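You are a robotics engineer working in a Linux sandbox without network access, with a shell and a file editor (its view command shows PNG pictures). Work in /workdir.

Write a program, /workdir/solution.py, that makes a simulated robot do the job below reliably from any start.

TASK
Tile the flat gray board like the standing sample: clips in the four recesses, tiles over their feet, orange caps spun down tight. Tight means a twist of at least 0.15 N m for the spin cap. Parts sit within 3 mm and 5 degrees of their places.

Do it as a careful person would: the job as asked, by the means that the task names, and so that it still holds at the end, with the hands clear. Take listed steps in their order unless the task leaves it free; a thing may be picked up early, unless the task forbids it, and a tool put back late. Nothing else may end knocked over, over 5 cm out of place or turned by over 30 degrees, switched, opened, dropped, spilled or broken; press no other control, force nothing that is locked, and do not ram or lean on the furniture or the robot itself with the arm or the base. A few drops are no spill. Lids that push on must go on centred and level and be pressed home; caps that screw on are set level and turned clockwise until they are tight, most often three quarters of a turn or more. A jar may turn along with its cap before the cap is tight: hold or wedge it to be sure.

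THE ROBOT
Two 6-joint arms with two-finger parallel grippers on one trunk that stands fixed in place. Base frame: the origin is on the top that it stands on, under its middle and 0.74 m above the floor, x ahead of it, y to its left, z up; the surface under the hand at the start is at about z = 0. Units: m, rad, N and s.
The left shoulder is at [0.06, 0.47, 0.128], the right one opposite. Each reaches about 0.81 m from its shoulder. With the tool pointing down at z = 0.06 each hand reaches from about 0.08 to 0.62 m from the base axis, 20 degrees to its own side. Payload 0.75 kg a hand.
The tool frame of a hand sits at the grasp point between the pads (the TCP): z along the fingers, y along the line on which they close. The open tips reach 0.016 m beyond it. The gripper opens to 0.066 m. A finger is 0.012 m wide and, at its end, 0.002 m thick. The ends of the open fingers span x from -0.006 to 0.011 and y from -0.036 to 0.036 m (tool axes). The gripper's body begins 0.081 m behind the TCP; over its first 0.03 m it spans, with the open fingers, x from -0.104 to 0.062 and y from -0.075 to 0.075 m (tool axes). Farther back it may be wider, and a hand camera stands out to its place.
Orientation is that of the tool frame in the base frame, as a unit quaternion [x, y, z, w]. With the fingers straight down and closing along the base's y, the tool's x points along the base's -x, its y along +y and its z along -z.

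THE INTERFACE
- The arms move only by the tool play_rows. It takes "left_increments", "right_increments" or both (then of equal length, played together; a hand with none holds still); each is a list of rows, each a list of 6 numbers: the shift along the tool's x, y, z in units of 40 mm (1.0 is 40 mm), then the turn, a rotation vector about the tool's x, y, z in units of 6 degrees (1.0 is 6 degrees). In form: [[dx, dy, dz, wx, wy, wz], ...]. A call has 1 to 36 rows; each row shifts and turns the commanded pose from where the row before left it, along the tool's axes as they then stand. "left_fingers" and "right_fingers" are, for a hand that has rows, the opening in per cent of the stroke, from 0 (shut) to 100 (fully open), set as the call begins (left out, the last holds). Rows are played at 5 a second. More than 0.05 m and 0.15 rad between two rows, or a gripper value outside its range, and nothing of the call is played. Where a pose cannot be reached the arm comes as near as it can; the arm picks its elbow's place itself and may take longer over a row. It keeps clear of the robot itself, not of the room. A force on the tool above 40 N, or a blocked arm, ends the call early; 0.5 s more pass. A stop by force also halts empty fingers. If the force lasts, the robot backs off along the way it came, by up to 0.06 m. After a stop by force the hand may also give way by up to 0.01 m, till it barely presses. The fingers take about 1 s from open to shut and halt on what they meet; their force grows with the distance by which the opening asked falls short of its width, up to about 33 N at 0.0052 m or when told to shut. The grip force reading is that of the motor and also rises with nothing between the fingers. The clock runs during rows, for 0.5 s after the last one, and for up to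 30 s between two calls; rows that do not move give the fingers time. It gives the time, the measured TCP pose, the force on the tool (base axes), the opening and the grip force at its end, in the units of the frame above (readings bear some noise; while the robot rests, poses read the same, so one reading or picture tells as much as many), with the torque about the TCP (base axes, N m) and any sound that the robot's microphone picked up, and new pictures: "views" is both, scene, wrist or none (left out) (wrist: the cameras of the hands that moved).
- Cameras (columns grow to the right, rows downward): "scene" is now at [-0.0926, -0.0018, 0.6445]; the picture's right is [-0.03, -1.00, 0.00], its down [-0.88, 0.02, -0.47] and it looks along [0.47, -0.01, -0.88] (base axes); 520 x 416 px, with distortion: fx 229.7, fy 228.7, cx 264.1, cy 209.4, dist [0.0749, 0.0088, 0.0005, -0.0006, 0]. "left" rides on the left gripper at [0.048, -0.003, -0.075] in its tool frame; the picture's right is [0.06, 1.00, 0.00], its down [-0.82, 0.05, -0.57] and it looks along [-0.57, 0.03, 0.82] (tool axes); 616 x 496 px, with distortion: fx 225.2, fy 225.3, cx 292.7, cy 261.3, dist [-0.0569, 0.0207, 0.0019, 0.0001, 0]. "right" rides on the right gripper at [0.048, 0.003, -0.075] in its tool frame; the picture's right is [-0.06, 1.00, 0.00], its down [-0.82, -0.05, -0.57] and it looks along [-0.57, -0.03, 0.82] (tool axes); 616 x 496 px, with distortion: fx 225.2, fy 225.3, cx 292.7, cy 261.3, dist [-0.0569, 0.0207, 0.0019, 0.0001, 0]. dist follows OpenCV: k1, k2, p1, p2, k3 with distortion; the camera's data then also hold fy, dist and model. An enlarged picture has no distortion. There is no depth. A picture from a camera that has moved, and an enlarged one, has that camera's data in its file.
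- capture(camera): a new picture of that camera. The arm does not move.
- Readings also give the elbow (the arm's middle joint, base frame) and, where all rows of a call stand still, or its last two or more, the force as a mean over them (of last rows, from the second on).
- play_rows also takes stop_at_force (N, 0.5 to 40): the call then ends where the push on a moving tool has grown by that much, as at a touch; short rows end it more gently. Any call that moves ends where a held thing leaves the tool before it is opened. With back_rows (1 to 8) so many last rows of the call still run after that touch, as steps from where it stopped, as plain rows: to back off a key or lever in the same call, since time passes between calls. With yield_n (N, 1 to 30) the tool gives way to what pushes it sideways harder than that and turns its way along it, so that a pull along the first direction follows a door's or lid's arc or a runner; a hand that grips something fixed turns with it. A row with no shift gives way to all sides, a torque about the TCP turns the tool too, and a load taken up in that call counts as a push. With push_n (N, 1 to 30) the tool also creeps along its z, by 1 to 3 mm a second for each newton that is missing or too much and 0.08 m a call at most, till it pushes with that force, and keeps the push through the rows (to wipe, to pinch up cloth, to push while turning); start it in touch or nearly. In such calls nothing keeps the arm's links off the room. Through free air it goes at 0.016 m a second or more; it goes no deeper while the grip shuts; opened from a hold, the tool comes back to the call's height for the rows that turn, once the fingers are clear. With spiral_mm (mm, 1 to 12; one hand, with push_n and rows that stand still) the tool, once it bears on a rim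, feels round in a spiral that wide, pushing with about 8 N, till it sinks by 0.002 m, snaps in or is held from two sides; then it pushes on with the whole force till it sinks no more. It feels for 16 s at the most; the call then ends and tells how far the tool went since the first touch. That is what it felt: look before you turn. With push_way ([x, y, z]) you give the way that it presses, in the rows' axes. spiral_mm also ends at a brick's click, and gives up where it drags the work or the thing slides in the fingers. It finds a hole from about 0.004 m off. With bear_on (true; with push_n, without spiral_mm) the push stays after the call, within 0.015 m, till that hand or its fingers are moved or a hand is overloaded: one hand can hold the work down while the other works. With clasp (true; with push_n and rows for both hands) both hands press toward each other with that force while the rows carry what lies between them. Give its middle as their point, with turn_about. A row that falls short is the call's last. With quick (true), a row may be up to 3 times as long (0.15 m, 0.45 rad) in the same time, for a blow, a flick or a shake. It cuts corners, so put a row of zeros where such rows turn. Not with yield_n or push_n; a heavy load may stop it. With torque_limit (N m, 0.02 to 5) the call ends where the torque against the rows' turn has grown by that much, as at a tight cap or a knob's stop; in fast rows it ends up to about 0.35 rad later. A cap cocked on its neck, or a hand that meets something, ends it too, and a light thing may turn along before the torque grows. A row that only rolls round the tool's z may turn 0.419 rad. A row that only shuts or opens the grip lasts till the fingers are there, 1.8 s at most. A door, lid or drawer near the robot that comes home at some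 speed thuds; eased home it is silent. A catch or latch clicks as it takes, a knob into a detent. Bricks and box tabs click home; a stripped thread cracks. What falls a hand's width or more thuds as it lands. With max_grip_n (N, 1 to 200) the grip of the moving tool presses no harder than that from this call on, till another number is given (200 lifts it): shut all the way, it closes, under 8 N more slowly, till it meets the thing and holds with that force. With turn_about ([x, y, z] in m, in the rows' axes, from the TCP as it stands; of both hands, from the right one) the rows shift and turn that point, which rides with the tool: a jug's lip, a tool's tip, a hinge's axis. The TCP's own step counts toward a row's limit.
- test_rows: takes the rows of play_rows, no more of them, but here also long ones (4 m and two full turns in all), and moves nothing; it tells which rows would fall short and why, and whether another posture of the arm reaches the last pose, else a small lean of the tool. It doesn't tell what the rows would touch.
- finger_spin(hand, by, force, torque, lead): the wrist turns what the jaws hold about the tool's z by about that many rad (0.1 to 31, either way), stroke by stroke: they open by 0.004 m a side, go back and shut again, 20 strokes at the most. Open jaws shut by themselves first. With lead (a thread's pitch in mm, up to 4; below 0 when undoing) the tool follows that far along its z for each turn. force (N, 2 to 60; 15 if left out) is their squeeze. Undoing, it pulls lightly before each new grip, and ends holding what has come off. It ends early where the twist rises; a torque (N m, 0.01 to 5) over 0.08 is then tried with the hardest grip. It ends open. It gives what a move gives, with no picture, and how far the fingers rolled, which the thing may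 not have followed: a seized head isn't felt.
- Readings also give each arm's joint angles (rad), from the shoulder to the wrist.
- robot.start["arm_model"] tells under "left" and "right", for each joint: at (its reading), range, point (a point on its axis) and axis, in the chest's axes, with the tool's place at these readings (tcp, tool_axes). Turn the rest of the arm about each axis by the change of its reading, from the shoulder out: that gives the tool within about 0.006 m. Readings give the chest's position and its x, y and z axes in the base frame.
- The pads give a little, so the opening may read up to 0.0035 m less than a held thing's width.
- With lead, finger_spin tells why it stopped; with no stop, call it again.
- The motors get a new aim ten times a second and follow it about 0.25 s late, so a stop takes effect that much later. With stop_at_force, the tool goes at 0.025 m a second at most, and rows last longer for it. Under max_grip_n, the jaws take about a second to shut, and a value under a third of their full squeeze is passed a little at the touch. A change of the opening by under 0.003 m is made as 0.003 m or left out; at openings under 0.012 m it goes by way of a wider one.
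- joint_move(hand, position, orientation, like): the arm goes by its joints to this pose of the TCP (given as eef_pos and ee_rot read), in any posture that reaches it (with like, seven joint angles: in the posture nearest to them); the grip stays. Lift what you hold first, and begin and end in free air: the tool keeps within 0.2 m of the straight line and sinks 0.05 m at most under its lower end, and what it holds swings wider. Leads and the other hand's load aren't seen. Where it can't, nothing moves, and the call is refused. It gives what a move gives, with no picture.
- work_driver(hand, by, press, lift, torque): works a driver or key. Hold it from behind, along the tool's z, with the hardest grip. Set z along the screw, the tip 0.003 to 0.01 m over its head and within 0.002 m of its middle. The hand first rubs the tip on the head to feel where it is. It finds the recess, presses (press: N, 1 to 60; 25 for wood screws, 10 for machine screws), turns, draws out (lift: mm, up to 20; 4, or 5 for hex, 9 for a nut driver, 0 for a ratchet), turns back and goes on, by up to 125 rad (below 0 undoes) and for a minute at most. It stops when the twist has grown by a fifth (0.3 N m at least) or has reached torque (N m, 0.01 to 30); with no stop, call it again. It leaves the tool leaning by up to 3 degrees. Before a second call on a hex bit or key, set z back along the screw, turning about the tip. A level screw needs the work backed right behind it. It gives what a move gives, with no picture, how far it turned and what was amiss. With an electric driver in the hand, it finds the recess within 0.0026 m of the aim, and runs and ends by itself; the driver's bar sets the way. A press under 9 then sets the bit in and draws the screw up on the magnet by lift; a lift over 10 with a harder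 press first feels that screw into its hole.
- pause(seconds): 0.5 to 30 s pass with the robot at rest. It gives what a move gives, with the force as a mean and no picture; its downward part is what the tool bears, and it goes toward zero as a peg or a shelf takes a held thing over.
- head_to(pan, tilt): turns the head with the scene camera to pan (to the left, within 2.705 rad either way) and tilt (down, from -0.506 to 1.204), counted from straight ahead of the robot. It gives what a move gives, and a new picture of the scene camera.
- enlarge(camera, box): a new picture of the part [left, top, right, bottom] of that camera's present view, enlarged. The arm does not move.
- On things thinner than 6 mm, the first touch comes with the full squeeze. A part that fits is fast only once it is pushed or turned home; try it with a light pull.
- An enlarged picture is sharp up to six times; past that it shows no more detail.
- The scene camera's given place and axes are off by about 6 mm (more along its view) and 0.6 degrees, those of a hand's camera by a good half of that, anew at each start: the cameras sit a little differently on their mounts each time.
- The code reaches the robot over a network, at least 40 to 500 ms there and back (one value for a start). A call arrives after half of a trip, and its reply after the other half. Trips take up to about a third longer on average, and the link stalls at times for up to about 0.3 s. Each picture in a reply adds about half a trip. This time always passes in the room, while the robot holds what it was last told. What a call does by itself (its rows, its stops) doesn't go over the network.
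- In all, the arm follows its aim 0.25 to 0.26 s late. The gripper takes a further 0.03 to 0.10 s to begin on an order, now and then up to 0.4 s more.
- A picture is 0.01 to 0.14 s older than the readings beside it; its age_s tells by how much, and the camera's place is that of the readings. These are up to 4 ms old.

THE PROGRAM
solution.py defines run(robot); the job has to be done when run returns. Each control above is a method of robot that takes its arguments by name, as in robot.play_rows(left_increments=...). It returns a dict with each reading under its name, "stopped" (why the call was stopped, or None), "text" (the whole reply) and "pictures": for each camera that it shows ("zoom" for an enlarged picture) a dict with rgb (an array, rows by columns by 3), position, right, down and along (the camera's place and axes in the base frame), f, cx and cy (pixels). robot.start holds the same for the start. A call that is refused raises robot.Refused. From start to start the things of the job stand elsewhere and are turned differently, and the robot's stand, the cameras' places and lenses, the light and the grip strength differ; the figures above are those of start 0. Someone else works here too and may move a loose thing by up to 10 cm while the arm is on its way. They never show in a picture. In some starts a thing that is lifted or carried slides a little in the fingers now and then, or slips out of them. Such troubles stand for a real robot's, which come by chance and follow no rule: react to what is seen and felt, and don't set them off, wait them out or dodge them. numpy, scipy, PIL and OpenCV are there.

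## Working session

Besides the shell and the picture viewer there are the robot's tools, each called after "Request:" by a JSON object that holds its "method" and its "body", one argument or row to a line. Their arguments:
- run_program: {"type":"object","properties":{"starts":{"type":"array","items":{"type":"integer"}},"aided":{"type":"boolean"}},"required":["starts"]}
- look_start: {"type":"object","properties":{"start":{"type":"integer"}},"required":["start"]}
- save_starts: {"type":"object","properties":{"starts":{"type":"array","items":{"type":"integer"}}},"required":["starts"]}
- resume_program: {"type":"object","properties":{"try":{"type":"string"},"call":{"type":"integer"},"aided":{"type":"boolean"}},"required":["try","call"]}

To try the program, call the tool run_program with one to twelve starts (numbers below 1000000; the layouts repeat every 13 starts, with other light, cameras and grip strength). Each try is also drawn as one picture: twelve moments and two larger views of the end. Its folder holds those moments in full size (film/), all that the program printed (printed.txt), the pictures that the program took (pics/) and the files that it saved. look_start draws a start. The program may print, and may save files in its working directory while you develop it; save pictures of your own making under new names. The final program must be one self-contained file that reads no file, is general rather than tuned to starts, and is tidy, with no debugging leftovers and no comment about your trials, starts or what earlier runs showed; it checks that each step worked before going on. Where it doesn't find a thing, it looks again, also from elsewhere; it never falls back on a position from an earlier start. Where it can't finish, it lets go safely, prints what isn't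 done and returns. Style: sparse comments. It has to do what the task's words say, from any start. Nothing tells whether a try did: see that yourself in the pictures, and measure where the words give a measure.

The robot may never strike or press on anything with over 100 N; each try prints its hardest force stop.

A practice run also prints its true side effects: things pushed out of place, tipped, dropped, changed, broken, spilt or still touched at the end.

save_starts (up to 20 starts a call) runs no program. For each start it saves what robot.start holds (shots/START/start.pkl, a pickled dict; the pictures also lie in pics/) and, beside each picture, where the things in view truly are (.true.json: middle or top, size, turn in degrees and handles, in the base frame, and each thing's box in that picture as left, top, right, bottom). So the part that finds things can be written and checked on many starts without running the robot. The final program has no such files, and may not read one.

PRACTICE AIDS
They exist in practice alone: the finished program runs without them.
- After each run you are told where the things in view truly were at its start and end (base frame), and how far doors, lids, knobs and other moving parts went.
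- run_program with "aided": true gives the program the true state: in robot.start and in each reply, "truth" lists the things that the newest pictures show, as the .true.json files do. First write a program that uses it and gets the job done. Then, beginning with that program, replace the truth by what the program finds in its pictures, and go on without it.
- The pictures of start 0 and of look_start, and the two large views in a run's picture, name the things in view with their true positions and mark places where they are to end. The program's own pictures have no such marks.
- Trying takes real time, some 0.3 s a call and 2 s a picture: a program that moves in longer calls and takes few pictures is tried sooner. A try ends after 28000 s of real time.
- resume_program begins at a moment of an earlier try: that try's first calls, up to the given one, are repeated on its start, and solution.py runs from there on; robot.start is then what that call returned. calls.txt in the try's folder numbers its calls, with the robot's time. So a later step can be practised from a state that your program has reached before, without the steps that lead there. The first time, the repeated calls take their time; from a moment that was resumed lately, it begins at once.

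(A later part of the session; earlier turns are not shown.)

```bash
cd /workdir; cat dev/p1*.py dev/p2*.py
```

```text
"""Tiles the board like the sample: clips, then tiles, then caps.

Places are kept in the board's frame: origin on the bench under the board's middle,
x away from the robot, y to its left. Units are m and rad.
"""
import collections
import contextlib
import copy
import itertools

import cv2
import numpy as np
from scipy.optimize import least_squares
from scipy.spatial.transform import Rotation

MM, DEG = 0.001, np.pi / 180
SIDE = {'left': 1, 'right': -1}


class Trouble(Exception):
    """A step did not work out."""


# ---------------------------------------------------------------- geometry

def rot(v):
    return cv2.Rodrigues(np.array(v, float))[0]


def rz(a):
    return rot([0, 0, a])


def ry(a):
    return rot([0, a, 0])


def rotvec(R):
    return Rotation.from_matrix(R).as_rotvec()


def pose(R=np.eye(3), p=(0, 0, 0)):
    T = np.eye(4)
    T[:3, :3], T[:3, 3] = R, p
    return T


def shift(x=0, y=0, z=0):
    return pose(p=(x, y, z))


def up(T, height):
    return shift(z=height) @ T


def flat(x, y, z, yaw=0):
    return pose(rz(yaw), (x, y, z))


def nudge(v):
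    return pose(rot(v[3:6]), v[:3])


def unnudge(T):
    return np.r_[T[:3, 3], rotvec(T[:3, :3])]


def inv(T):
    return pose(T[:3, :3].T, -T[:3, :3].T @ T[:3, 3])


def apply(T, P):
    return np.asarray(P) @ T[:3, :3].T + T[:3, 3]


def yaw_of(T):
    return np.arctan2(-T[0, 1], T[1, 1])


def tilt_of(T):
    return np.arccos(min(T[2, 2], 1))


def lying(T, z):
    return flat(*T[:2, 3], z, yaw_of(T))


def wrap(a, period=2 * np.pi):
    return (a + period / 2) % period - period / 2


def apart(A, B):
    return np.linalg.norm(A[:2, 3] - B[:2, 3])


def box(x0, x1, y0, y1, z0, z1):
    return np.array(list(itertools.product((x0, x1), (y0, y1), (z0, z1))), float)


def ring(radius, z, n=24):
    a = np.arange(n) * 2 * np.pi / n
    return np.column_stack([radius * np.cos(a), radius * np.sin(a), np.full(n, z)])


DOWN = pose(np.diag([-1.0, 1, -1]))


# ---------------------------------------------------------------- the parts

BOARD_TOP, RAIL_TOP, RECESS_DEPTH = 16 * MM, 21 * MM, 3 * MM
JOINT_X, CLIP_Y, ROW_PITCH, HALF_Y = 31 * MM, 70 * MM, 62 * MM, 61 * MM
TILE_W, TILE_H, CLIP_H, CAP_H = 58 * MM, 10 * MM, 43 * MM, 26 * MM
TILE_LENGTH = {'white': 0.24, 'grey': 0.24, 'red': 0.118, 'yellow': 0.118, 'green': 0.118}
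STOCK = {'clip': 4, 'cap': 4, 'white': 2, 'grey': 1, 'red': 1, 'yellow': 1, 'green': 1}
RECESSES = [(x * JOINT_X, y * CLIP_Y) for x in (1, -1) for y in (1, -1)]
BOARD_COLOUR = np.array([1.0, 0.9, 0.77])
TINTS = {'clip': (220, 28, 0.32), 'cap': (20, 11, 0.66), 'red': (-3, 13, 0.5), 'yellow': (50, 15, 0.55),
         'green': (135, 35, 0.3)}  # hue, its range either way, least saturation


def solids(kind):
    """Corner points of a part's convex pieces. A tile's length and a stem's width run along y."""
    if kind == 'clip':
        return [box(-18, 18, -12, 12, 0, 3) * MM, box(-1, 1, -5, 5, 3, 42.7) * MM]
    if kind == 'cap':
        return [np.vstack([ring(18, 0), ring(18, 1.5), ring(13, 8)]) * MM,
                np.vstack([ring(13.5, 8), ring(13.5, 26)]) * MM]
    half = TILE_LENGTH[kind] / 2
    return [box(-TILE_W / 2, TILE_W / 2, -half, half, 0, TILE_H)]


def height_of(kind):
    return np.vstack(solids(kind))[:, 2].max()


def finger_solids(width):
    """What the fingers hide from their own camera, in the tool's frame."""
    def cut(side, z, back, front, inner, outer):
        return box(back, front, side * (500 * width + inner), side * (500 * width + outer), z, z)
    return [np.vstack([cut(s, 14.8, -1.2, 8.7, -0.3, 1.9), cut(s, -43, -23, 17, 4, 42)]) * MM for s in (1, -1)]


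# ---------------------------------------------------------------- pictures

def ramp(v, low, high):
    return np.clip((v - low) / (high - low), 0, 1)


class View:
    """A picture, and the pose T of the camera that took it."""

    def __init__(self, picture, gains=1.0):
        self.rgb = cv2.GaussianBlur((picture['rgb'] * np.float32(gains)).astype(np.float32), (0, 0), 0.7)
        self.size = np.array(self.rgb.shape[1::-1])
        self.f = np.array([picture['f'], picture.get('fy') or picture['f']], float)
        self.centre = np.array([picture['cx'], picture['cy']]) - 0.5
        self.dist = np.zeros(5) if picture.get('dist') is None else np.array(picture['dist'], float)
        u, _, vt = np.linalg.svd(np.column_stack([picture[k] for k in ('right', 'down', 'along')]))
        self.T = pose(u @ vt, picture['position'])
        self.hidden = np.zeros(self.rgb.shape[:2], np.uint8)
        self.scores = {}

    def project(self, P):
        C = apply(inv(self.T), P)
        x, y = (np.clip(C[..., i] / np.maximum(C[..., 2], 1e-3), -4, 4) for i in (0, 1))
        k1, k2, p1, p2, k3 = self.dist
        r = x * x + y * y
        g = 1 + r * (k1 + r * (k2 + r * k3))
        return np.stack([x * g + 2 * p1 * x * y + p2 * (r + 2 * x * x),
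                         y * g + 2 * p2 * x * y + p1 * (r + 2 * y * y)], -1) * self.f + self.centre

    def draw(self, hulls, margin=0):
        mask = np.zeros_like(self.hidden)
        for P in hulls:
            if apply(inv(self.T), P)[:, 2].min() > 0.005:
                i, j = np.triu_indices(len(P), 1) if len(P) <= 16 else ([], [])
                uv = np.clip(self.project(np.vstack([P, (P[i] + P[j]) / 2])), -2e3, 2e3)
                cv2.fillConvexPoly(mask, cv2.convexHull(np.round(uv * 8).astype(np.int32)), 1, shift=3)
        return cv2.dilate(mask, np.ones((2 * margin + 1,) * 2, np.uint8))

    def without(self, hulls, margin=3):
        """A copy in which whatever these solids cover counts as hidden."""
        other = copy.copy(self)
        other.hidden = self.hidden | self.draw(hulls, margin)
        return other

    def moved(self, T):
        other = copy.copy(self)
        other.T = T
        return other

    def shows(self, uv, border=4):
        col, row = np.moveaxis(np.clip(uv + 0.5, 0, self.size - 1).astype(int), -1, 0)
        return (uv > border).all(-1) & (uv < self.size - 1 - border).all(-1) & (self.hidden[row, col] == 0)

    def colour_at(self, P):
        uv = self.project(P)
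        col, row = uv[self.shows(uv)].round().astype(int).T
        return self.rgb[row, col]

    def score(self, kind):
        """How much each pixel looks like this kind of part, from 0 to 1."""
        if kind not in self.scores:
            hue, sat, val = cv2.split(cv2.cvtColor(self.rgb / 255, cv2.COLOR_RGB2HSV))

            def tint(middle, half, least):
                near = ramp(-abs(wrap(hue - middle, 360)), -half - 2, -half + 2)
                return near * ramp(sat, least - 0.06, least + 0.06) * ramp(val, 0.1, 0.2)
            if kind in ('white', 'grey'):
                pale = self.rgb.min(2)
                bench, white = np.median(pale[val > 0.25]) if (val > 0.25).any() else 0, pale.max()
                level = (pale - bench) / max(white - bench, 1)
                self.scores[kind] = (ramp(level, 0.3, 0.6) * ramp(-sat, -0.3, -0.2) if kind == 'white' else
                                     ramp(self.rgb[..., 2] / (self.rgb[..., 0] + 1), 0.88, 0.98)
                                     * ramp(-sat, -0.4, -0.3) * ramp(val, 0.18, 0.26) * ramp(-level, -0.6, -0.4))
            else:
                self.scores[kind] = tint(*TINTS[kind])
        return self.scores[kind]

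    def lookup(self, image, P):
        """The image's values at a grid of points, and where they are in sight."""
        uv = self.project(P).astype(np.float32)
        return cv2.remap(image.astype(np.float32), uv, None, cv2.INTER_LINEAR), self.shows(uv, 2)


# ---------------------------------------------------------------- fitting shapes to edges

def segment(a, b, outward, count, margin=0.1):
    """Marks along an edge: rows of point, direction and outward side."""
    a, b = np.array(a, float), np.array(b, float)
    along = (b - a) / np.linalg.norm(b - a)
    P = a + np.linspace(margin, 1 - margin, count)[:, None] * (b - a)
    return np.hstack([P, np.tile(np.r_[along, outward], (count, 1))])


def rectangle(x, y, z, half_x, half_y, count_x, count_y):
    return [segment((x + s * half_x, y - half_y, z), (x + s * half_x, y + half_y, z), (s, 0, 0), count_y, 0.05)
            for s in (1, -1)] + [
            segment((x - half_x, y + s * half_y, z), (x + half_x, y + s * half_y, z), (0, s, 0), count_x, 0.1)
            for s in (1, -1)]


def circle(radius, z, count):
    out = ring(1, 0, count)
    return np.hstack([ring(radius, z, count), np.cross([0, 0, 1], out), out])


def silhouette(view, T, corners, spacing):
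    hull = corners[cv2.convexHull(view.project(apply(T, corners)).astype(np.float32), returnPoints=False)[:, 0]]
    eye, marks = apply(inv(T), view.T[:3, 3]), []
    for a, b in zip(hull, np.roll(hull, -1, 0)):
        out = np.cross(b - a, a - eye)
        out *= np.sign(out @ (a - corners.mean(0))) / np.linalg.norm(out)
        marks.append(segment(a, b, out, max(2, int(np.linalg.norm(b - a) / spacing)), 0.15))
    return np.vstack(marks)


RIMS = np.vstack([m for x, y in RECESSES for m in rectangle(x, y, BOARD_TOP, 19 * MM, 13 * MM, 14, 10)])
STRIPES = np.vstack([
    segment((9 * k + 1.25 * s, a, 16), (9 * k + 1.25 * s, b, 16), (1000 * s, 0, 0), (b - a) // 12)
    for k in range(-12, 13) for s in (1, -1)
    for a, b in ([(-120, -85), (-53, 53), (85, 120)] if 0 < abs(k) < 6 else [(-120, 120)])]) * np.repeat([MM, 1, MM], 3)


def rim_marks(view, T):
    return [(view, RIMS, view.rgb[..., 0])]


def board_marks(view, T):
    P = apply(T, STRIPES[:, :3])
    wide = np.linalg.norm(view.project(P + T[:3, 0] * 2.5 * MM) - view.project(P), axis=1) > 1.8
    return rim_marks(view, T) + [(view, STRIPES[wide], view.rgb[..., 0])]


def finger_marks(width):
    marks = []
    for s in (1, -1):
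        def at(x, out, z):
            return np.array([x, s * (500 * width - 0.28 + out), z]) * MM
        marks += [segment(at(-1.2, 0, 14.8), at(8.7, 0, 14.8), (0, -s, 0), 8),
                  segment(at(-1.2, 0, 14.8), at(-10.3, 2.58, -10.2), (0, -s, 0), 14, 0.06),
                  segment(at(8.7, 2.16, 14.8), at(10.5, 12.58, -1.2), (1, 0, 0), 12)]
    return lambda view, T: [(view, np.vstack(marks), view.rgb.mean(2))]


def clip_marks(view, T, seated=False):
    foot, stem = solids('clip')
    image = view.rgb[..., 0] - view.rgb[..., 2]
    rim = np.vstack(rectangle(0, 0, 3 * MM, 18 * MM, 12 * MM, 14, 10)) if seated else silhouette(view, T, foot, 2 * MM)
    return [(view.without([apply(T, stem)]), rim, image),
            (view.without([apply(T, foot)]), silhouette(view, T, stem, 2 * MM), image)]


def seated_marks(view, T):
    return clip_marks(view, T, True)


def stem_marks(view, T):
    return [(view, np.vstack(rectangle(0, 0, CLIP_H - 0.2 * MM, MM, 5 * MM, 8, 14)), view.rgb[..., 0] - view.rgb[..., 2])]


def cap_marks(view, T):
    eye = apply(inv(T), view.T[:3, 3])
    flange = circle(18 * MM, 0, 48)
    flange[:, 2] = 1.5 * MM * (flange[:, 6:9] @ eye < 18 * MM)
    body = apply(T, np.vstack([ring(14, 8), ring(14, 26)]) * MM)
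    return [(view, circle(6 * MM, CAP_H, 32), view.rgb[..., 0]), (view.without([body]), flange, view.rgb)]


def marks_of(kind):
    if kind in TILE_LENGTH:
        half = TILE_LENGTH[kind] / 2
        rim = np.vstack(rectangle(0, 0, TILE_H, TILE_W / 2 - 0.5 * MM, half - 0.7 * MM, 20, int(half / 1.5 / MM)))
        return lambda view, T: [(view, rim, view.rgb)]
    return {'clip': clip_marks, 'cap': cap_marks}[kind]


def end_marks(kind):
    ends = np.vstack(rectangle(0, 0, TILE_H, TILE_W / 2, TILE_LENGTH[kind] / 2 - 0.5 * MM, 24, 1)[2:])
    return lambda view, T: [(view, ends, view.rgb)]


def find_edges(view, image, T, marks, reach):
    """Looks across each mark for an edge; a one-channel image must brighten outward."""
    P = apply(T, marks[:, :3])
    uv = view.project(P)
    keep = view.shows(uv)
    marks, P, uv = marks[keep], P[keep], uv[keep]
    if not len(P):
        return None
    along = view.project(P + marks[:, 3:6] @ T[:3, :3].T * 1e-4) - uv
    along /= np.linalg.norm(along, axis=1, keepdims=True) + 1e-12
    normal = along[:, ::-1] * [-1, 1]
    outward = view.project(P + marks[:, 6:9] @ T[:3, :3].T * 1e-4) - uv
    normal *= np.sign((normal * outward).sum(1, keepdims=True))
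    span = np.clip(reach * view.f[0] / np.maximum(apply(inv(view.T), P)[:, 2], 0.02), 2, 40)[:, None]
    steps = np.arange(-np.ceil(span.max()) - 2, np.ceil(span.max()) + 2.1, 0.5)
    line = uv[:, None] + normal[:, None] * steps[:, None]
    profile = sum(cv2.remap(np.ascontiguousarray(image), (line + along[:, None] * k).astype(np.float32), None,
                            cv2.INTER_LINEAR, borderMode=cv2.BORDER_REPLICATE) for k in (-1, 0, 1)) / 3
    slope, steps = profile[:, 2:] - profile[:, :-2], steps[1:-1]
    if slope.ndim == 3:
        slope = np.sqrt((slope ** 2).mean(2))
    slope = slope * view.shows(line[:, 1:-1], 1)
    best = (slope * (abs(steps) <= span) * np.exp(-0.5 * (steps / span) ** 2)).argmax(1)
    peak = slope[np.arange(len(P)), best]
    weight = np.maximum(slope - 0.5 * peak[:, None], 0) * (abs(steps - steps[best][:, None]) <= 2)
    offset = (weight * steps).sum(1) / (weight.sum(1) + 1e-9)
    return view, marks, uv + normal * offset[:, None], normal, peak, span[:, 0]


def doubt(move, turn, pivot=(0, 0, 0)):
    """Information matrix of a pose that is unsure by so many mm and degrees about a pivot."""
    A = np.eye(6)
    A[:3, 3:] = np.cross(np.eye(3), pivot)
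    sigma = np.r_[np.broadcast_to(move, 3) * MM, np.broadcast_to(turn, 3) * DEG]
    return np.linalg.inv(A @ np.diag(sigma ** 2) @ A.T)


class Fit:
    """Moves a shape from `start` till its marks lie on edges; reaches are in mm."""

    def __init__(self, views, marks, start, prior, reaches, least=2.5):
        self.T, self.info, self.share, self.count = start, np.zeros((6, 6)), 0.0, 0
        for reach in reaches:
            found = [find_edges(v, image, self.T, m, reach * MM)
                     for view in views for v, m, image in marks(view, self.T)]
            found = [f for f in found if f]
            if not found:
                self.share, self.count = 0.0, 0
                return
            peak, span = (np.concatenate([f[k] for f in found]) for k in (4, 5))
            for _ in range(4):
                miss, J = (np.concatenate(a) for a in zip(*(self.residuals(*f[:4]) for f in found)))
                weight = (peak > least) / (1 + (miss / np.maximum(0.6, span / 4)) ** 2)
                self.info = J.T @ (J * weight[:, None])
                pull = J.T @ (weight * miss) + prior @ unnudge(inv(start) @ self.T)
                self.T = self.T @ nudge(-np.linalg.solve(self.info + prior, pull))
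            self.marks = np.vstack([f[1] for f in found])
            self.good = (peak > least) & (abs(miss) < np.maximum(1.0, span / 2.5))
            self.share, self.count = self.good.mean(), int(self.good.sum())
        self.sigma = np.sqrt(np.diag(np.linalg.inv(self.info + prior)))

    def residuals(self, view, marks, target, normal):
        P, C = marks[:, :3], inv(view.T) @ self.T
        Q = apply(C, P)
        g = normal * view.f / Q[:, 2:]
        g = np.column_stack([g, -(g * Q[:, :2]).sum(1) / Q[:, 2]]) @ C[:3, :3]
        return ((view.project(apply(self.T, P)) - target) * normal).sum(1), np.hstack([g, np.cross(P, g)])


# ---------------------------------------------------------------- searching the bench

class Plan:
    """A grid over the bench on which pictures are compared with outlines."""

    def __init__(self, x0, x1, y0, y1, cell=2 * MM):
        self.cell = cell
        self.X, self.Y = np.meshgrid(np.arange(x0, x1, cell), np.arange(y0, y1, cell), indexing='ij')

    def spread(self, views, image_of, z):
        P = np.stack([self.X, self.Y, np.full_like(self.X, z)], -1)
        layers = [view.lookup(image_of(view), P) for view in views]
        count = sum(seen.astype(np.float32) for _, seen in layers)
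        return sum(value * seen for value, seen in layers) / np.maximum(count, 1), np.minimum(count, 1)

    def stencil(self, inside, radius, yaw):
        k = np.arange(-int(radius / self.cell), int(radius / self.cell) + 1) * self.cell
        x, y = np.meshgrid(k, k, indexing='ij')
        mask = inside(x * np.cos(yaw) + y * np.sin(yaw), y * np.cos(yaw) - x * np.sin(yaw)).astype(np.float32)
        return mask / mask.sum()

    def match(self, value, seen, inner, outer, radius, yaws):
        """For each cell the best contrast between two regions round it, and the turn that gives it."""
        best, turn = np.full(value.shape, -np.inf), np.zeros(value.shape)
        for yaw in yaws:
            means = []
            for region in (inner, outer):
                k = self.stencil(region, radius, yaw)
                total, share = (cv2.filter2D(a.astype(np.float32), -1, k, borderType=cv2.BORDER_CONSTANT)
                                for a in (value * seen, seen))
                means.append(total / np.maximum(share, 0.7))
            contrast = means[0] - means[1]
            turn[contrast > best] = yaw
            best = np.maximum(best, contrast)
        return best, turn

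    def peaks(self, score, turn, least, spacing, most):
        score, out = score.copy(), []
        while len(out) < most and score.max() > least:
            i = np.unravel_index(score.argmax(), score.shape)
            out.append(flat(self.X[i], self.Y[i], 0, turn[i]))
            score[np.hypot(self.X - self.X[i], self.Y - self.Y[i]) < spacing] = -np.inf
        return out


def find_board(view, plan, turns, tilts=(0,)):
    """The board's pose by its four dark recesses; the camera may be tilted by any of these degrees."""
    def recess(grow):
        return lambda x, y: (abs(abs(x) - JOINT_X) < 19 * MM + grow) & (abs(abs(y) - CLIP_Y) < 13 * MM + grow)
    starts = []
    for a, b in itertools.product(tilts, repeat=2):
        tilt = shift(*view.T[:3, 3]) @ pose(rot([a * DEG, b * DEG, 0])) @ shift(*-view.T[:3, 3])
        value, seen = plan.spread([view.moved(tilt @ view.T)], lambda v: v.rgb.min(2), BOARD_TOP)
        around = cv2.morphologyEx(value, cv2.MORPH_CLOSE, np.ones((int(0.044 / plan.cell) | 1,) * 2, np.uint8))
        dark = ramp(1 - (value + 5) / (around + 5), 0.25, 0.55)
        score, turn = plan.match(dark, seen, recess(0), lambda x, y: recess(9 * MM)(x, y) & ~recess(3 * MM)(x, y),
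                                 0.11, np.arange(-turns, turns + 1, 4) * DEG)
        starts += [(score.max() - 0.1 * k, inv(tilt) @ T) for k, T in enumerate(plan.peaks(score, turn, 0.1, 0.02, 3))]
    fits = [Fit([view], rim_marks, T, doubt(15, (3, 3, 8) if len(tilts) > 1 else (1, 1, 10)), (9, 7, 5, 3, 2))
            for _, T in sorted(starts, key=lambda s: -s[0])[:8]]
    return max(fits, key=lambda f: f.count * f.share, default=None)


def overlap(view, kind, T):
    """The share of a part's visible outline that has its colour, and the share that is in sight."""
    whole = view.draw([apply(T, s[s[:, 2] > 0] if kind in TILE_LENGTH else s) for s in solids(kind)]) > 0
    part = whole & (view.hidden == 0)
    in_frame = np.mean([((uv > 0) & (uv < view.size)).all(1).mean() for uv in
                        (view.project(apply(T, s)) for s in solids(kind))])
    return (view.score(kind)[part].mean(), in_frame * part.sum() / whole.sum()) if part.any() else (0.0, 0.0)


def resting(move, turn):
    return doubt((move, move, 0.01), (0.01, 0.01, turn))


def find_parts(views, kind, plan, z=0.0):
    """Poses of the upright parts of one kind that stand at height z."""
    def spread(height):
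        return plan.spread(views, lambda v: v.score(kind), z + height)

    def disc(low, high):
        return lambda x, y: (np.hypot(x, y) >= low * MM) & (np.hypot(x, y) < high * MM)
    if kind in TILE_LENGTH:
        def tile(grow):
            return lambda x, y: (abs(x) < TILE_W / 2 + grow) & (abs(y) < TILE_LENGTH[kind] / 2 + grow)
        score, turn = plan.match(*spread(TILE_H), tile(-MM), lambda x, y: tile(9 * MM)(x, y) & ~tile(2 * MM)(x, y),
                                 TILE_LENGTH[kind] / 2 + 0.016, np.arange(0, 180, 4) * DEG)
        starts = [[T] for T in plan.peaks(score, turn, 0.4, 0.055, 4)]
    else:
        layers = ((2, 0, 12), (35, 0, 3)) if kind == 'clip' else ((2, 0, 17), (26, 7, 13))
        score = sum(share * plan.match(*spread(height * MM), disc(low, high), disc(25, 30), 0.03, [0])[0]
                    for share, (height, low, high) in zip((0.7, 0.3), layers))
        turns = np.arange(0, 180, 30) * DEG if kind == 'clip' else [0]
        starts = [[T @ flat(0, 0, 0, a) for a in turns] for T in plan.peaks(score, score * 0, 0.25, 0.024, 10)]
    out = []
    for group in starts:
        near = [v for v in views if v.shows(v.project(apply(shift(z=z) @ group[0], np.vstack(solids(kind))))).any()]
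        fits = [Fit(near, marks_of(kind), shift(z=z) @ T, resting(10, 30), (6, 4, 2.5, 1.5, 1.5), 4) for T in group]
        best = max(fits, key=lambda f: f.share)
        colour, sight = max((overlap(v, kind, best.T) for v in near), key=lambda o: o[1], default=(0, 0))
        out.append((best.share * colour, best, colour, sight))
    parts = []
    for _, fit, colour, sight in sorted(out, key=lambda o: -o[0]):
        if fit.share > 0.5 and colour > 0.55 and sight > 0.35 and not any(same_spot(kind, fit.T, T) for T in parts):
            parts.append(fit.T)
    return parts


def same_spot(kind, A, B):
    x, y = abs((inv(A) @ B)[:2, 3])
    return x < 0.04 and y < TILE_LENGTH[kind] * 0.8 if kind in TILE_LENGTH else np.hypot(x, y) < 0.026
```

```bash
cd /workdir; cat dev/p3.py dev/p4.py
```

```text
# ---------------------------------------------------------------- keeping clear

TIP = shift(3 * MM, 0, 16 * MM)
OPEN = 66 * MM


def block(T, x, y, z, radius=0.0):
    """An obstacle: a box with these bounds in the frame T, grown sideways by a radius."""
    bounds = np.array([x, y, z], float)
    return inv(T @ pose(p=bounds.mean(1))), np.ptp(bounds, axis=1) / 2, radius, apply(T, box(*bounds.ravel()))[:, 2].max()


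def blocks_of(kind, T):
    if kind == 'cap':
        return [block(T, (0, 0), (0, 0), (0, 5 * MM), 18 * MM), block(T, (0, 0), (0, 0), (0, CAP_H), 14 * MM)]
    return [block(T, *zip(s.min(0), s.max(0))) for s in solids(kind)]


def stacked(blocks, above=-1.0):
    return [np.array(column) for column in zip(*(b for b in blocks if b[3] > above))]


def clearance(blocks, P):
    frames, half, radius, _ = blocks
    Q = abs(P @ frames[:, :3, :3].transpose(0, 2, 1) + frames[:, None, :3, 3]) - half[:, None]
    Q = np.maximum(Q, 0)
    return np.hypot(np.maximum(np.hypot(Q[..., 0], Q[..., 1]) - radius[:, None], 0), Q[..., 2]).min()


def lattice(low, high, step):
    """Points on the faces of a box."""
    axes = [np.linspace(a, b, int(np.ceil(abs(b - a) / step)) + 1) for a, b in zip(low, high)]
    P = np.array(list(itertools.product(*axes)))
    return P[(np.isclose(P, low) | np.isclose(P, high)).any(1)]


FINGER = np.vstack([lattice((-2 - 0.42 * h, 0, 16 - h), (9 + 0.15 * h, 2 + 0.62 * h, 16 - h), 5 + h / 6)
                    for h in (0, 4, 8, 13, 19, 26, 34, 44, 58)]) * MM
BODY = np.vstack([lattice((-104, -75, -131), (62, 75, -81), 26), box(30, 62, -22, 22, -60, -60),
                  ring(50, -170, 8), ring(50, -220, 8)]) * MM


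def finger_points(width):
    P = FINGER + [0, width / 2, 0]
    return np.vstack([P, P * [1, -1, 1]])


def part_points(kind):
    if kind == 'cap':
        return np.vstack(solids(kind) + [ring(9 * MM, 0, 8)])
    return np.vstack([lattice(s.min(0), s.max(0), 10 * MM) for s in solids(kind)])


def body_clear(blocks, tool):
    P = apply(tool, BODY)
    return min(clearance(blocks, P), P[:, 2].min()) > 12 * MM


def hand_clear(blocks, tool, width, margin):
    return clearance(blocks, apply(tool, finger_points(width))) > margin and body_clear(blocks, tool)


# ---------------------------------------------------------------- the arms

UPPER_ARM, FOREARM, HAND, ELBOW_SET = np.hypot(0.0595, 0.3), 0.3, 0.1997, np.arctan2(0.0595, 0.3)
LOWEST = np.array([-2.9, -1.7, ELBOW_SET + 0.36, -2.9, 0.25, -2.85])
HIGHEST = np.array([2.9, 1.15, 2.56, 2.9, 2.1, 2.85])
FRICTION = np.array([0.002, 0.011, 0.007, 0.002, 0.003, 0.002])
SLACK = np.array([0.001, 0.008, 0.004, 0.002, 0.002, 0.002])
EASE = np.array([0.003, 0.0015, 0.012, 0.015, 0.015, 0.05])


def forward(q):
    """The tool's pose in the shoulder's frame at these joint angles."""
    return (pose(rz(q[0]) @ ry(q[1])) @ pose(ry(q[2]), (0.0595, 0, 0.3))
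            @ pose(rz(q[3]) @ ry(q[4]) @ rz(q[5]), (0, 0, FOREARM)) @ shift(z=HAND))


def joints(T):
    x, y, z = T[:3, 3] - HAND * T[:3, 2]
    bend = np.arccos(np.clip((x * x + y * y + z * z - UPPER_ARM ** 2 - FOREARM ** 2) / (2 * UPPER_ARM * FOREARM), -1, 1))
    swing = np.arctan2(y, x)
    lift = np.arctan2(np.hypot(x, y), z) - np.arctan2(FOREARM * np.sin(bend), UPPER_ARM + FOREARM * np.cos(bend))
    M = (rz(swing) @ ry(lift + bend)).T @ T[:3, :3]
    return np.array([swing, lift - ELBOW_SET, bend + ELBOW_SET, np.arctan2(M[1, 2], M[0, 2]),
                     np.arccos(np.clip(M[2, 2], -1, 1)), np.arctan2(M[2, 1], -M[2, 0])])


def between(A, B, step, turn=0.12):
    """Poses on the straight way from A to B, without A."""
    v = rotvec(A[:3, :3].T @ B[:3, :3])
    count = int(max(1, np.ceil(np.linalg.norm(B[:3, 3] - A[:3, 3]) / step), np.ceil(np.linalg.norm(v) / turn)))
    return [pose(A[:3, :3] @ rot(v * k), A[:3, 3] + (B[:3, 3] - A[:3, 3]) * k) for k in np.arange(1, count + 1) / count]


class Arm:
    """One arm, with a model that turns what its motors read into true poses in the board's frame."""

    SPREAD = np.repeat([8 * MM, 0.015, 0.025, 0.06, 1.5 * MM, 0.007], 3)

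    def __init__(self, robot, hand):
        self.robot, self.hand = robot, hand
        self.mounting = shift(0.06, 0.47 * SIDE[hand], 0.128)
        self.shoulder = self.mounting
        self.errors, self.sightings = np.zeros(18), []
        self.gains, self.held, self.opening, self.shunned = 1.0, None, OPEN, []
        self.note(robot.start)
        self.aim, self.sag, self.adrift = self.q, np.zeros(6), False
        self.lens = View(robot.start['pictures'][hand])
        self.mount = inv(self.mounting @ forward(self.q)) @ self.lens.T

    def note(self, reply):
        R = Rotation.from_quat(reply[self.hand + '_ee_rot']).as_matrix()
        self.q = joints(inv(self.mounting) @ pose(R, reply[self.hand + '_eef_pos']))
        self.width, self.force = reply[self.hand + '_gripper_width'], np.array(reply[self.hand + '_ft_force'])
        self.reply = reply

    def model(self, q, errors):
        return self.shoulder @ nudge(errors[:6]) @ forward(q + errors[6:12]) @ nudge(errors[12:])

    @property
    def tool(self):
        return self.model(self.q, self.errors)

    def joints_for(self, T):
        e = self.errors
        return joints(inv(self.shoulder @ nudge(e[:6])) @ T @ inv(nudge(e[12:]))) - e[6:12]

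    def reaches(self, T, spare=0.0):
        q = self.joints_for(T)
        return (q > LOWEST + spare).all() and (q < HIGHEST - spare).all()

    def learn(self, fit):
        """Refits the model, given where the board appeared to be in a view taken with this hand."""
        self.sightings.append((self.q, inv(fit.T) @ self.tool))

        def residuals(x):
            errors = x * self.SPREAD
            return np.concatenate([x] + [unnudge(inv(seen) @ self.model(q, errors)) / np.repeat([0.3 * MM, 0.1 * DEG], 3)
                                         for q, seen in self.sightings])
        self.errors = least_squares(residuals, self.errors / self.SPREAD).x * self.SPREAD

    def play(self, aims, turn=0.145, **options):
        """Sends the motors through these joint angles; tells whether a stop that was asked for ended it."""
        poses = [forward(self.aim)]
        for q in aims:
            poses += between(poses[-1], forward(q), 45 * MM, turn)
        rows = [(unnudge(inv(A) @ B) / np.repeat([40 * MM, 6 * DEG], 3)).tolist() for A, B in zip(poses, poses[1:])]
        for first in range(0, len(rows), 36):
            reply = self.robot.play_rows(**{self.hand + '_increments': rows[first:first + 36],
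                                            self.hand + '_fingers': 100 * self.opening / OPEN}, **options)
            self.note(reply)
            if reply['stopped'] or 'out of reach' in reply['text']:
                self.aim, self.adrift = self.q, True
                if 'torque_limit' in options and 'torque' in (reply['stopped'] or ''):
                    return True
                raise Trouble(f'the {self.hand} hand did not get through its move')
        self.aim = aims[-1]
        if not self.touching:
            self.sag = np.clip(self.sag, self.aim - self.q - FRICTION, self.aim - self.q + FRICTION)
        return False

    def anchor(self):
        """After a stop the motors' aim is known only roughly; in free air this sets it anew."""
        if self.adrift:
            self.aim, T = self.q, self.mounting @ forward(self.q)
            self.note(self.robot.joint_move(hand=self.hand, position=T[:3, 3].tolist(),
                                            orientation=Rotation.from_matrix(T[:3, :3]).as_quat().tolist()))
            self.sag, self.adrift = np.zeros(6), False

    @property
    def touching(self):
        return self.force[2] > 4.5

    def led(self, lead, step):
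        """The lead that the soft joints need to make this step, given the one that they have."""
        return np.clip(lead + step, np.minimum(self.sag - FRICTION, lead), np.maximum(self.sag + FRICTION, lead))

    def follow(self, poses):
        lead, aims = self.aim - self.q, []
        for before, goal in itertools.pairwise([self.q] + [self.joints_for(T) for T in poses]):
            if abs(goal - before).max() > 1 or goal[2] < ELBOW_SET + 0.1:
                raise Trouble(f'the {self.hand} arm cannot go that way')
            lead = self.led(lead, 3 * (goal - before))
            aims.append(goal + lead)
        self.play(aims)

    def glide(self, T, step=15 * MM, within=np.inf):
        for _ in range(3):
            self.follow(between(self.tool, T, step))
            if np.linalg.norm(self.miss(T)[0]) < within:
                break

    def miss(self, T, point=TIP[:3, 3]):
        """How far a point of the tool is from where the pose T would have it, and by what turn."""
        return apply(self.tool, point) - apply(T, point), rotvec(self.tool[:3, :3] @ T[:3, :3].T)

    def trim(self, move, turn, point):
        """Takes out a small miss, mostly with the light joints, since the shoulder sticks."""
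        weights = 1 / np.r_[0.3 * MM, 0.3 * MM, 0.6 * MM, 0.8 * DEG, 0.8 * DEG, 0.15 * DEG]
        J = np.column_stack([np.concatenate(self.miss(self.model(self.q - d, self.errors), point))
                             for d in np.eye(6) * 1e-4]) / 1e-4 * weights[:, None]
        step = -np.linalg.solve(J.T @ J + np.diag(EASE ** -2), J.T @ (np.r_[move, turn] * weights))
        step = np.clip(step, -0.03, 0.03) * (abs(step) > 0.0015)
        lead = self.aim - self.q
        if not step[1] and not self.touching:
            lead[1] = self.sag[1]
        self.play([self.q + lead + step + np.sign(step) * SLACK * (step * (lead - self.sag) < 0)])

    def settle(self, T, near, high, point=TIP[:3, 3], tries=7):
        """Trims the pose till a point of the tool is near enough, sideways and in height."""
        limits = np.r_[np.broadcast_to(near, 2), high]
        for left in range(tries, -1, -1):
            move, turn = self.miss(T, point)
            good = (abs(move) < limits).all() and (abs(turn) < np.array([1.2, 1.2, 0.5]) * DEG).all()
            if good or not left:
                return good
            if abs(move[2]) > high + 3 * MM or abs(turn[:2]).max() > 1.5 * DEG:
                self.glide(T, 8 * MM)
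            else:
                self.trim(move * (abs(move) > limits * [0.5, 0.5, 1]), turn, point)

    def sink(self, T, point, tries=6):
        """Goes straight down to a pose or till it touches; gives the height that was left."""
        for left in range(tries, -1, -1):
            move, turn = self.miss(T, point)
            if move[2] < 0.6 * MM or self.touching or not left:
                return move[2]
            if move[2] > 3.5 * MM and left > tries - 3:
                self.glide(up(T, min(move[2] / 5, 2 * MM)), 6 * MM)
            else:
                self.trim(move * (abs(move) > 0.4 * MM), turn, point)

    def fingers(self, opening, **options):
        self.opening = opening
        self.play([self.aim] * 2, **options)

    def view(self, around=None):
        """A picture from the hand's camera; enlarged to hold the points `around`, if given."""
        if around is None:
            self.play([self.aim], views='wrist')
            picture = self.reply['pictures'][self.hand]
        else:
            picture = enlarged(self.robot, self.hand, self.lens.moved(self.tool @ self.mount), around, 130)
        view = View(picture, self.gains).moved(self.tool @ self.mount)
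        return view.without([apply(self.tool, s) for s in finger_solids(self.width)], int(view.f[0] / 75))


def enlarged(robot, camera, wide, P, least):
    uv = wide.project(P)
    size = np.minimum(wide.size * max((np.ptp(uv, axis=0) / wide.size).max(), least / wide.size[0]), wide.size)
    corner = np.clip((uv.min(0) + uv.max(0) - size) / 2, 0, wide.size - size)
    return robot.enlarge(camera=camera, box=np.r_[corner, corner + size].astype(int).tolist())['pictures']['zoom']


def route(arm, goal, blocks):
    """Poses that take the hand to the goal, swinging round the shoulder; None if no way is clear."""
    def polar(T):
        T = inv(arm.shoulder) @ T
        x, y, z = T[:3, 3] - HAND * T[:3, 2]
        swing, yaw = np.arctan2(y, x), yaw_of(T)
        return np.r_[swing, np.hypot(x, y), z, wrap(yaw - swing), rotvec(DOWN[:3, :3] @ rz(-yaw) @ T[:3, :3])]

    def placed(c):
        R = rz(c[0] + c[3]) @ DOWN[:3, :3] @ rot(c[4:])
        return arm.shoulder @ pose(R, (c[1] * np.cos(c[0]), c[1] * np.sin(c[0]), c[2])) @ shift(z=HAND)

    def leg(a, b):
        d = b - a
        count = int(np.ceil(max(np.linalg.norm([d[0] * max(a[1], b[1]), d[1], d[2]]) / 0.026,
                                (abs(d[0] + d[3]) + np.linalg.norm(d[4:])) / 0.125, 1e-6)))
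        return [placed(a + d * k / count) for k in range(1, count + 1)]
    points = np.vstack([finger_points(arm.opening), BODY] + ([arm.held.points()] if arm.held else []))
    first, last = polar(arm.tool), polar(goal)
    margin = min(12 * MM, *(0.7 * clearance(blocks, apply(T, points)) for T in (arm.tool, goal)))
    ways = [[first, last]]
    for rise, limits in itertools.product((0, 0.04, 0.1), ((0, 0.6), (0, 0.5), (0.28, 0.43), (0.3, 0.36), (0.25, 0.28))):
        top = max(first[2], last[2]) + rise
        via = [np.r_[c[0], min(np.clip(c[1], *limits), np.sqrt(0.585 ** 2 - top ** 2)), top, c[3:]] for c in (first, last)]
        ways += [[first, via[0], via[1], last], [first, via[0], np.r_[via[0][:3], via[1][3:]], via[1], last],
                 [first, via[0], np.r_[via[1][:3], via[0][3:]], via[1], last]]
    for way in ways:
        poses = [T for a, b in itertools.pairwise(way) for T in leg(a, b)]
        if all(clearance(blocks, apply(T, points)) > margin and arm.reaches(T, -0.1) for T in poses):
            return poses
    return None


# ---------------------------------------------------------------- the workplace

CARRY, TILE_TOP = 72 * MM, BOARD_TOP + TILE_H
BOARD = box(-0.115, 0.115, -0.14, 0.14, 0.002, BOARD_TOP)
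BARE = lattice((-0.1, -0.045, BOARD_TOP), (0.1, 0.045, BOARD_TOP), 7 * MM)
SAMPLE = shift(0.2625, 0, 0.1194) @ pose(ry(-60 * DEG))


class Part:
    def __init__(self, kind, T):
        self.kind, self.T = kind, T
        self.done, self.in_hand = None, None

    def points(self):
        return apply(self.in_hand, part_points(self.kind))


class Workplace:
    """Both arms, the cameras and what is known about the things on the bench."""

    def __init__(self, robot):
        self.robot, self.parts = robot, []
        self.arms = [Arm(robot, hand) for hand in SIDE]
        self.base, self.scene_fix, self.gains = np.eye(4), np.eye(4), 1.0
        self.fixtures = []

    def robot_blocks(self):
        shoulders = [arm.shoulder @ shift(*arm.errors[:2]) for arm in self.arms]
        trunk = self.base @ shift(*np.mean([arm.errors[:2] for arm in self.arms], 0))
        return [block(trunk, (0, 0), (0, 0), (0, 0.03), 0.054),
                *(block(trunk, (-0.1, -0.2 * z), (0, 0), (z, z + 0.05), 0.03) for z in np.arange(0, 0.4, 0.05)),
                *(block(T, (-0.1, 0), (0, 0), (-0.13, -0.108), 0.108) for T in shoulders),
                *(block(T, (0, 0), (0, 0), (-0.13, 0.04), 0.07) for T in shoulders)]

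    def blocks(self, but=None, above=-1.0):
        loose = [b for p in self.parts if p.in_hand is None and p is not but for b in blocks_of(p.kind, p.T)]
        return stacked(self.robot_blocks() + self.fixtures + loose, above)

    def travel(self, arm, goal):
        for other in self.arms:
            if other is not arm:
                self.park(other)
        self.drive(arm, goal)

    def drive(self, arm, goal):
        arm.anchor()
        poses = route(arm, goal, self.blocks())
        if poses is None:
            raise Trouble(f'no clear way for the {arm.hand} hand')
        arm.follow(poses + poses[-1:])

    def park(self, arm):
        goal = arm.shoulder @ flat(0, 0, 0, 0.15 * SIDE[arm.hand]) @ shift(0.25, 0, 0.09) @ DOWN
        if apart(arm.tool, goal) > 0.04:
            self.drive(arm, goal)

    def turn_head(self, pan):
        self.picture = self.robot.head_to(pan=pan, tilt=1.05)['pictures']['scene']
        return self.scene_view(self.picture)

    def scene_view(self, picture):
        view = View(picture, self.gains)
        view.T = self.scene_fix @ view.T
        return view

    def scene_zoom(self, P):
        return self.scene_view(enlarged(self.robot, 'scene', self.scene_view(self.picture), P, 90))

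    def locate_board(self):
        """Finds the board, and from here on keeps every place in its frame."""
        for arm in sorted(self.arms, key=lambda a: -a.tool[2, 3]):
            self.park(arm)
        for pan in (0, 0.4, -0.4):
            wide = self.turn_head(pan)
            fit = find_board(wide, Plan(0.05, 0.6, -0.45, 0.45), 28)
            if fit and fit.share > 0.6:
                break
        else:
            raise Trouble('the board is not to be seen')
        close = self.scene_zoom(apply(fit.T, box(-0.12, 0.12, -0.14, 0.14, 0, 0.02)))
        level = flat(*fit.T[:2, 3], 0, yaw_of(fit.T))
        fit = Fit([close], rim_marks, fit.T, doubt(15, (1, 1, 10)), (3, 2))
        fit = Fit([close], board_marks, pose(level[:3, :3], fit.T[:3, 3]), doubt((30, 30, 10), (0.5, 0.5, 5)), (3, 2, 1.5))
        self.scene_fix = inv(fit.T)
        self.gains = self.balance(self.scene_view(self.picture))
        self.adopt(inv(flat(*fit.T[:2, 3], 0, yaw_of(fit.T))))

    def adopt(self, base):
        self.base = base
        for arm in self.arms:
            arm.shoulder = self.base @ arm.mounting
        here = np.eye(4)
        self.fixtures = [
            block(here, (-0.115, 0.115), (-0.14, 0.14), (0, BOARD_TOP)),
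            *(block(here, (-0.115, 0.115), (0.122 * s, 0.14 * s), (0, RAIL_TOP)) for s in (1, -1)),
            *(block(shift(0.103 * r, 0.132 * s), (0, 0), (0, 0), (0, 0.025), 0.006) for r in (1, -1) for s in (1, -1)),
            block(here, (0.195, 0.37), (-0.155, 0.155), (0, 0.03)),
            block(SAMPLE, (-0.115, 0.23), (-0.15, 0.15), (-0.12, 0.002)),
            *(block(SAMPLE, (x, x), (y, y), (0, 0.031), 0.015) for x, y in RECESSES)]

    @staticmethod
    def balance(view):
        colour = np.median(view.colour_at(BARE), 0)
        return BOARD_COLOUR / colour * colour.mean() / BOARD_COLOUR.mean()

    def read_sample(self, x, y):
        """The kind of tile that the sample has at a place; the outer rows are long tiles."""
        view = self.scene_view(self.picture)
        colour, board = (np.median(view.colour_at(P), 0) for P in (
            apply(SAMPLE, lattice((x - 0.01, y - 0.04, 0), (x + 0.01, y + 0.04, 0), 5 * MM)), BARE))
        hue = cv2.cvtColor(colour[None, None] / 255, cv2.COLOR_RGB2HSV)[0, 0, 0]
        LOG('sample', x, y, colour, board, hue)
        if x:
            return 'white' if colour.mean() > 0.9 * board.mean() else 'grey'
        return min(('red', 'yellow', 'green'), key=lambda kind: abs(wrap(hue - TINTS[kind][0], 360)))

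    def head_views(self):
        wide, corner = self.scene_view(self.picture), self.base[:2, 3]
        region = lattice((corner[0] - 0.02, corner[1] - 0.68, 0), (corner[0] + 0.72, corner[1] + 0.64, 0), 0.04)
        uv, size = np.clip(wide.project(region), 0, wide.size), wide.size / 3.2
        starts = [np.linspace(a, b - s, int(np.ceil((b - a - s) / (0.9 * s))) + 1)
                  for a, b, s in zip(uv.min(0), uv.max(0), size)]
        boxes = [np.r_[c, c + size].astype(int).tolist() for c in np.array(list(itertools.product(*starts)))]
        return [self.scene_view(self.robot.enlarge(camera='scene', box=b)['pictures']['zoom']) for b in boxes]

    def hand_views(self, arm):
        views = []
        for swing, radius in itertools.product((0.3, -0.3, -0.85, -1.4), (0.25, 0.45)):
            goal = arm.shoulder @ flat(0, 0, 0, swing * SIDE[arm.hand]) @ shift(radius, 0, 0.06) @ DOWN
            if arm.reaches(goal, 0.1) and hand_clear(self.blocks(), goal, OPEN, 20 * MM):
                self.travel(arm, goal)
                views.append(arm.view())
        return views

    def missing(self):
        return [kind for kind in STOCK if sum(p.kind == kind for p in self.parts) < STOCK[kind]]

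    def search(self, views):
        """Adds the parts that these views show and that are not known yet."""
        corner = self.base[:2, 3]
        sample = np.vstack([apply(SAMPLE, box(-0.11, 0.25, -0.15, 0.15, 0, 0)), box(0.205, 0.36, -0.15, 0.15, 0, 0.025)])
        bench = Plan(corner[0] - 0.12, corner[0] + 0.78, corner[1] - 0.76, corner[1] + 0.76, 2.5 * MM)
        board = Plan(-0.26, 0.26, -0.28, 0.28)
        for z, plan, hidden in ((0, bench, [sample, BOARD]), (BOARD_TOP, board, [sample]), (TILE_TOP, board, [sample])):
            for kind in self.missing():
                known = [p for p in self.parts if p.kind == kind]
                hulls = hidden + [apply(p.T, s) for p in known for s in solids(kind)]
                for T in find_parts([view.without(hulls) for view in views], kind, plan, z):
                    on_board = abs(T[0, 3]) < 0.12 and abs(T[1, 3]) < 0.145
                    if on_board == (z > 0) and kind in self.missing() and not any(same_spot(kind, p.T, T) for p in known):
                        self.parts.append(Part(kind, T))
                        LOG('found', kind, T[:3, 3] * 1000, round(yaw_of(T) / DEG))

    def take_stock(self):
        for arm in self.arms:
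            self.park(arm)
        self.search(self.head_views())

    def calibrate(self, arm):
        """Learns where the arm's camera sits and how its readings err, from views of its fingers and the board."""
        fit = Fit([arm.lens.moved(arm.mount)], finger_marks(self.robot.start[arm.hand + '_gripper_width']), np.eye(4),
                  doubt(3, 0.4, arm.mount[:3, 3]), (9, 7, 5, 3, 2, 1, 1))
        arm.mount = inv(fit.T) @ arm.mount
        toward = np.arctan2(*-arm.shoulder[1::-1, 3])
        for back, aside, height, turn, lean in ((0.08, 0, 0.12, 0, 0), (0.06, 0.07, 0.09, -55, 0), (0.06, -0.07, 0.09, 55, 0),
                                                (0.15, 0, 0.08, 0, 12), (0.03, -0.04, 0.09, 125, 0),
                                                (0.03, 0.04, 0.09, -125, 0), (0.07, 0, 0.075, 0, -8)):
            poses = (flat(0, 0, height, toward) @ flat(-back - more, aside, 0, turn * DEG) @ DOWN @ pose(ry(-lean * DEG))
                     for more in np.arange(0, 0.15, 0.02))
            goal = next((T for T in poses if arm.reaches(T, 0.12) and hand_clear(self.blocks(), T, OPEN, 15 * MM)), None)
            if goal is None:
                continue
            self.travel(arm, goal)
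            view = arm.view()
            fit = Fit([view], rim_marks, np.eye(4), doubt(4, 1), (8, 6, 4, 2))
            if not arm.sightings or fit.share < 0.85:
                fit = find_board(view, Plan(-0.16, 0.16, -0.18, 0.18, 3 * MM), 12, (-8, -4, 0, 4, 8)) or fit
            fit = Fit([view], board_marks, fit.T, doubt(5, 2), (2, 1.5, 1, 1))
            LOG(arm.hand, 'board', unnudge(fit.T) * U, round(fit.share, 2), fit.count)
            if fit.share > 0.85 and fit.count > 300:
                arm.learn(fit)
                if len(arm.sightings) == 1:
                    arm.gains = self.balance(view.moved(arm.tool @ arm.mount))
        if len(arm.sightings) < 4:
            raise Trouble(f'the {arm.hand} camera did not make out the board')

    def sight(self, arm, part, prior, reaches, marks=None, tries=()):
        """Fits a part, lying or held, in a close picture, if need be from other first guesses; None if it is not there."""
        T = part.T if part.in_hand is None else arm.tool @ part.in_hand
        corners = np.vstack(solids(part.kind))
        view = arm.view(apply(T, box(*np.column_stack([corners.min(0) - 0.012, corners.max(0) + 0.012]).ravel())))
        others = [apply(p.T, s) for p in self.parts if p is not part and p.in_hand is None
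                  and p.kind not in TILE_LENGTH and T[2, 3] < p.T[2, 3] + 0.02 for s in solids(p.kind)]
        view = view.without(others + ([BOARD] if T[2, 3] < 5 * MM else []))
        fit = Fit([view], marks or marks_of(part.kind), T, prior, reaches)
        if fit.share < 0.8:
            fit = max([fit] + [Fit([view], marks or marks_of(part.kind), T @ other, prior, reaches) for other in tries],
                      key=lambda f: f.count * f.share)
        colour, seen = overlap(view, part.kind, fit.T)
        LOG('sight', part.kind, part.in_hand is not None, unnudge(inv(T) @ fit.T) * U, 'share %.2f n %d colour %.2f seen %.2f' % (fit.share, fit.count, colour, seen), view=view, fit=fit)
        return fit if fit.share > 0.6 and fit.count > 15 and (colour > 0.3 or part.kind in TILE_LENGTH) else None
```

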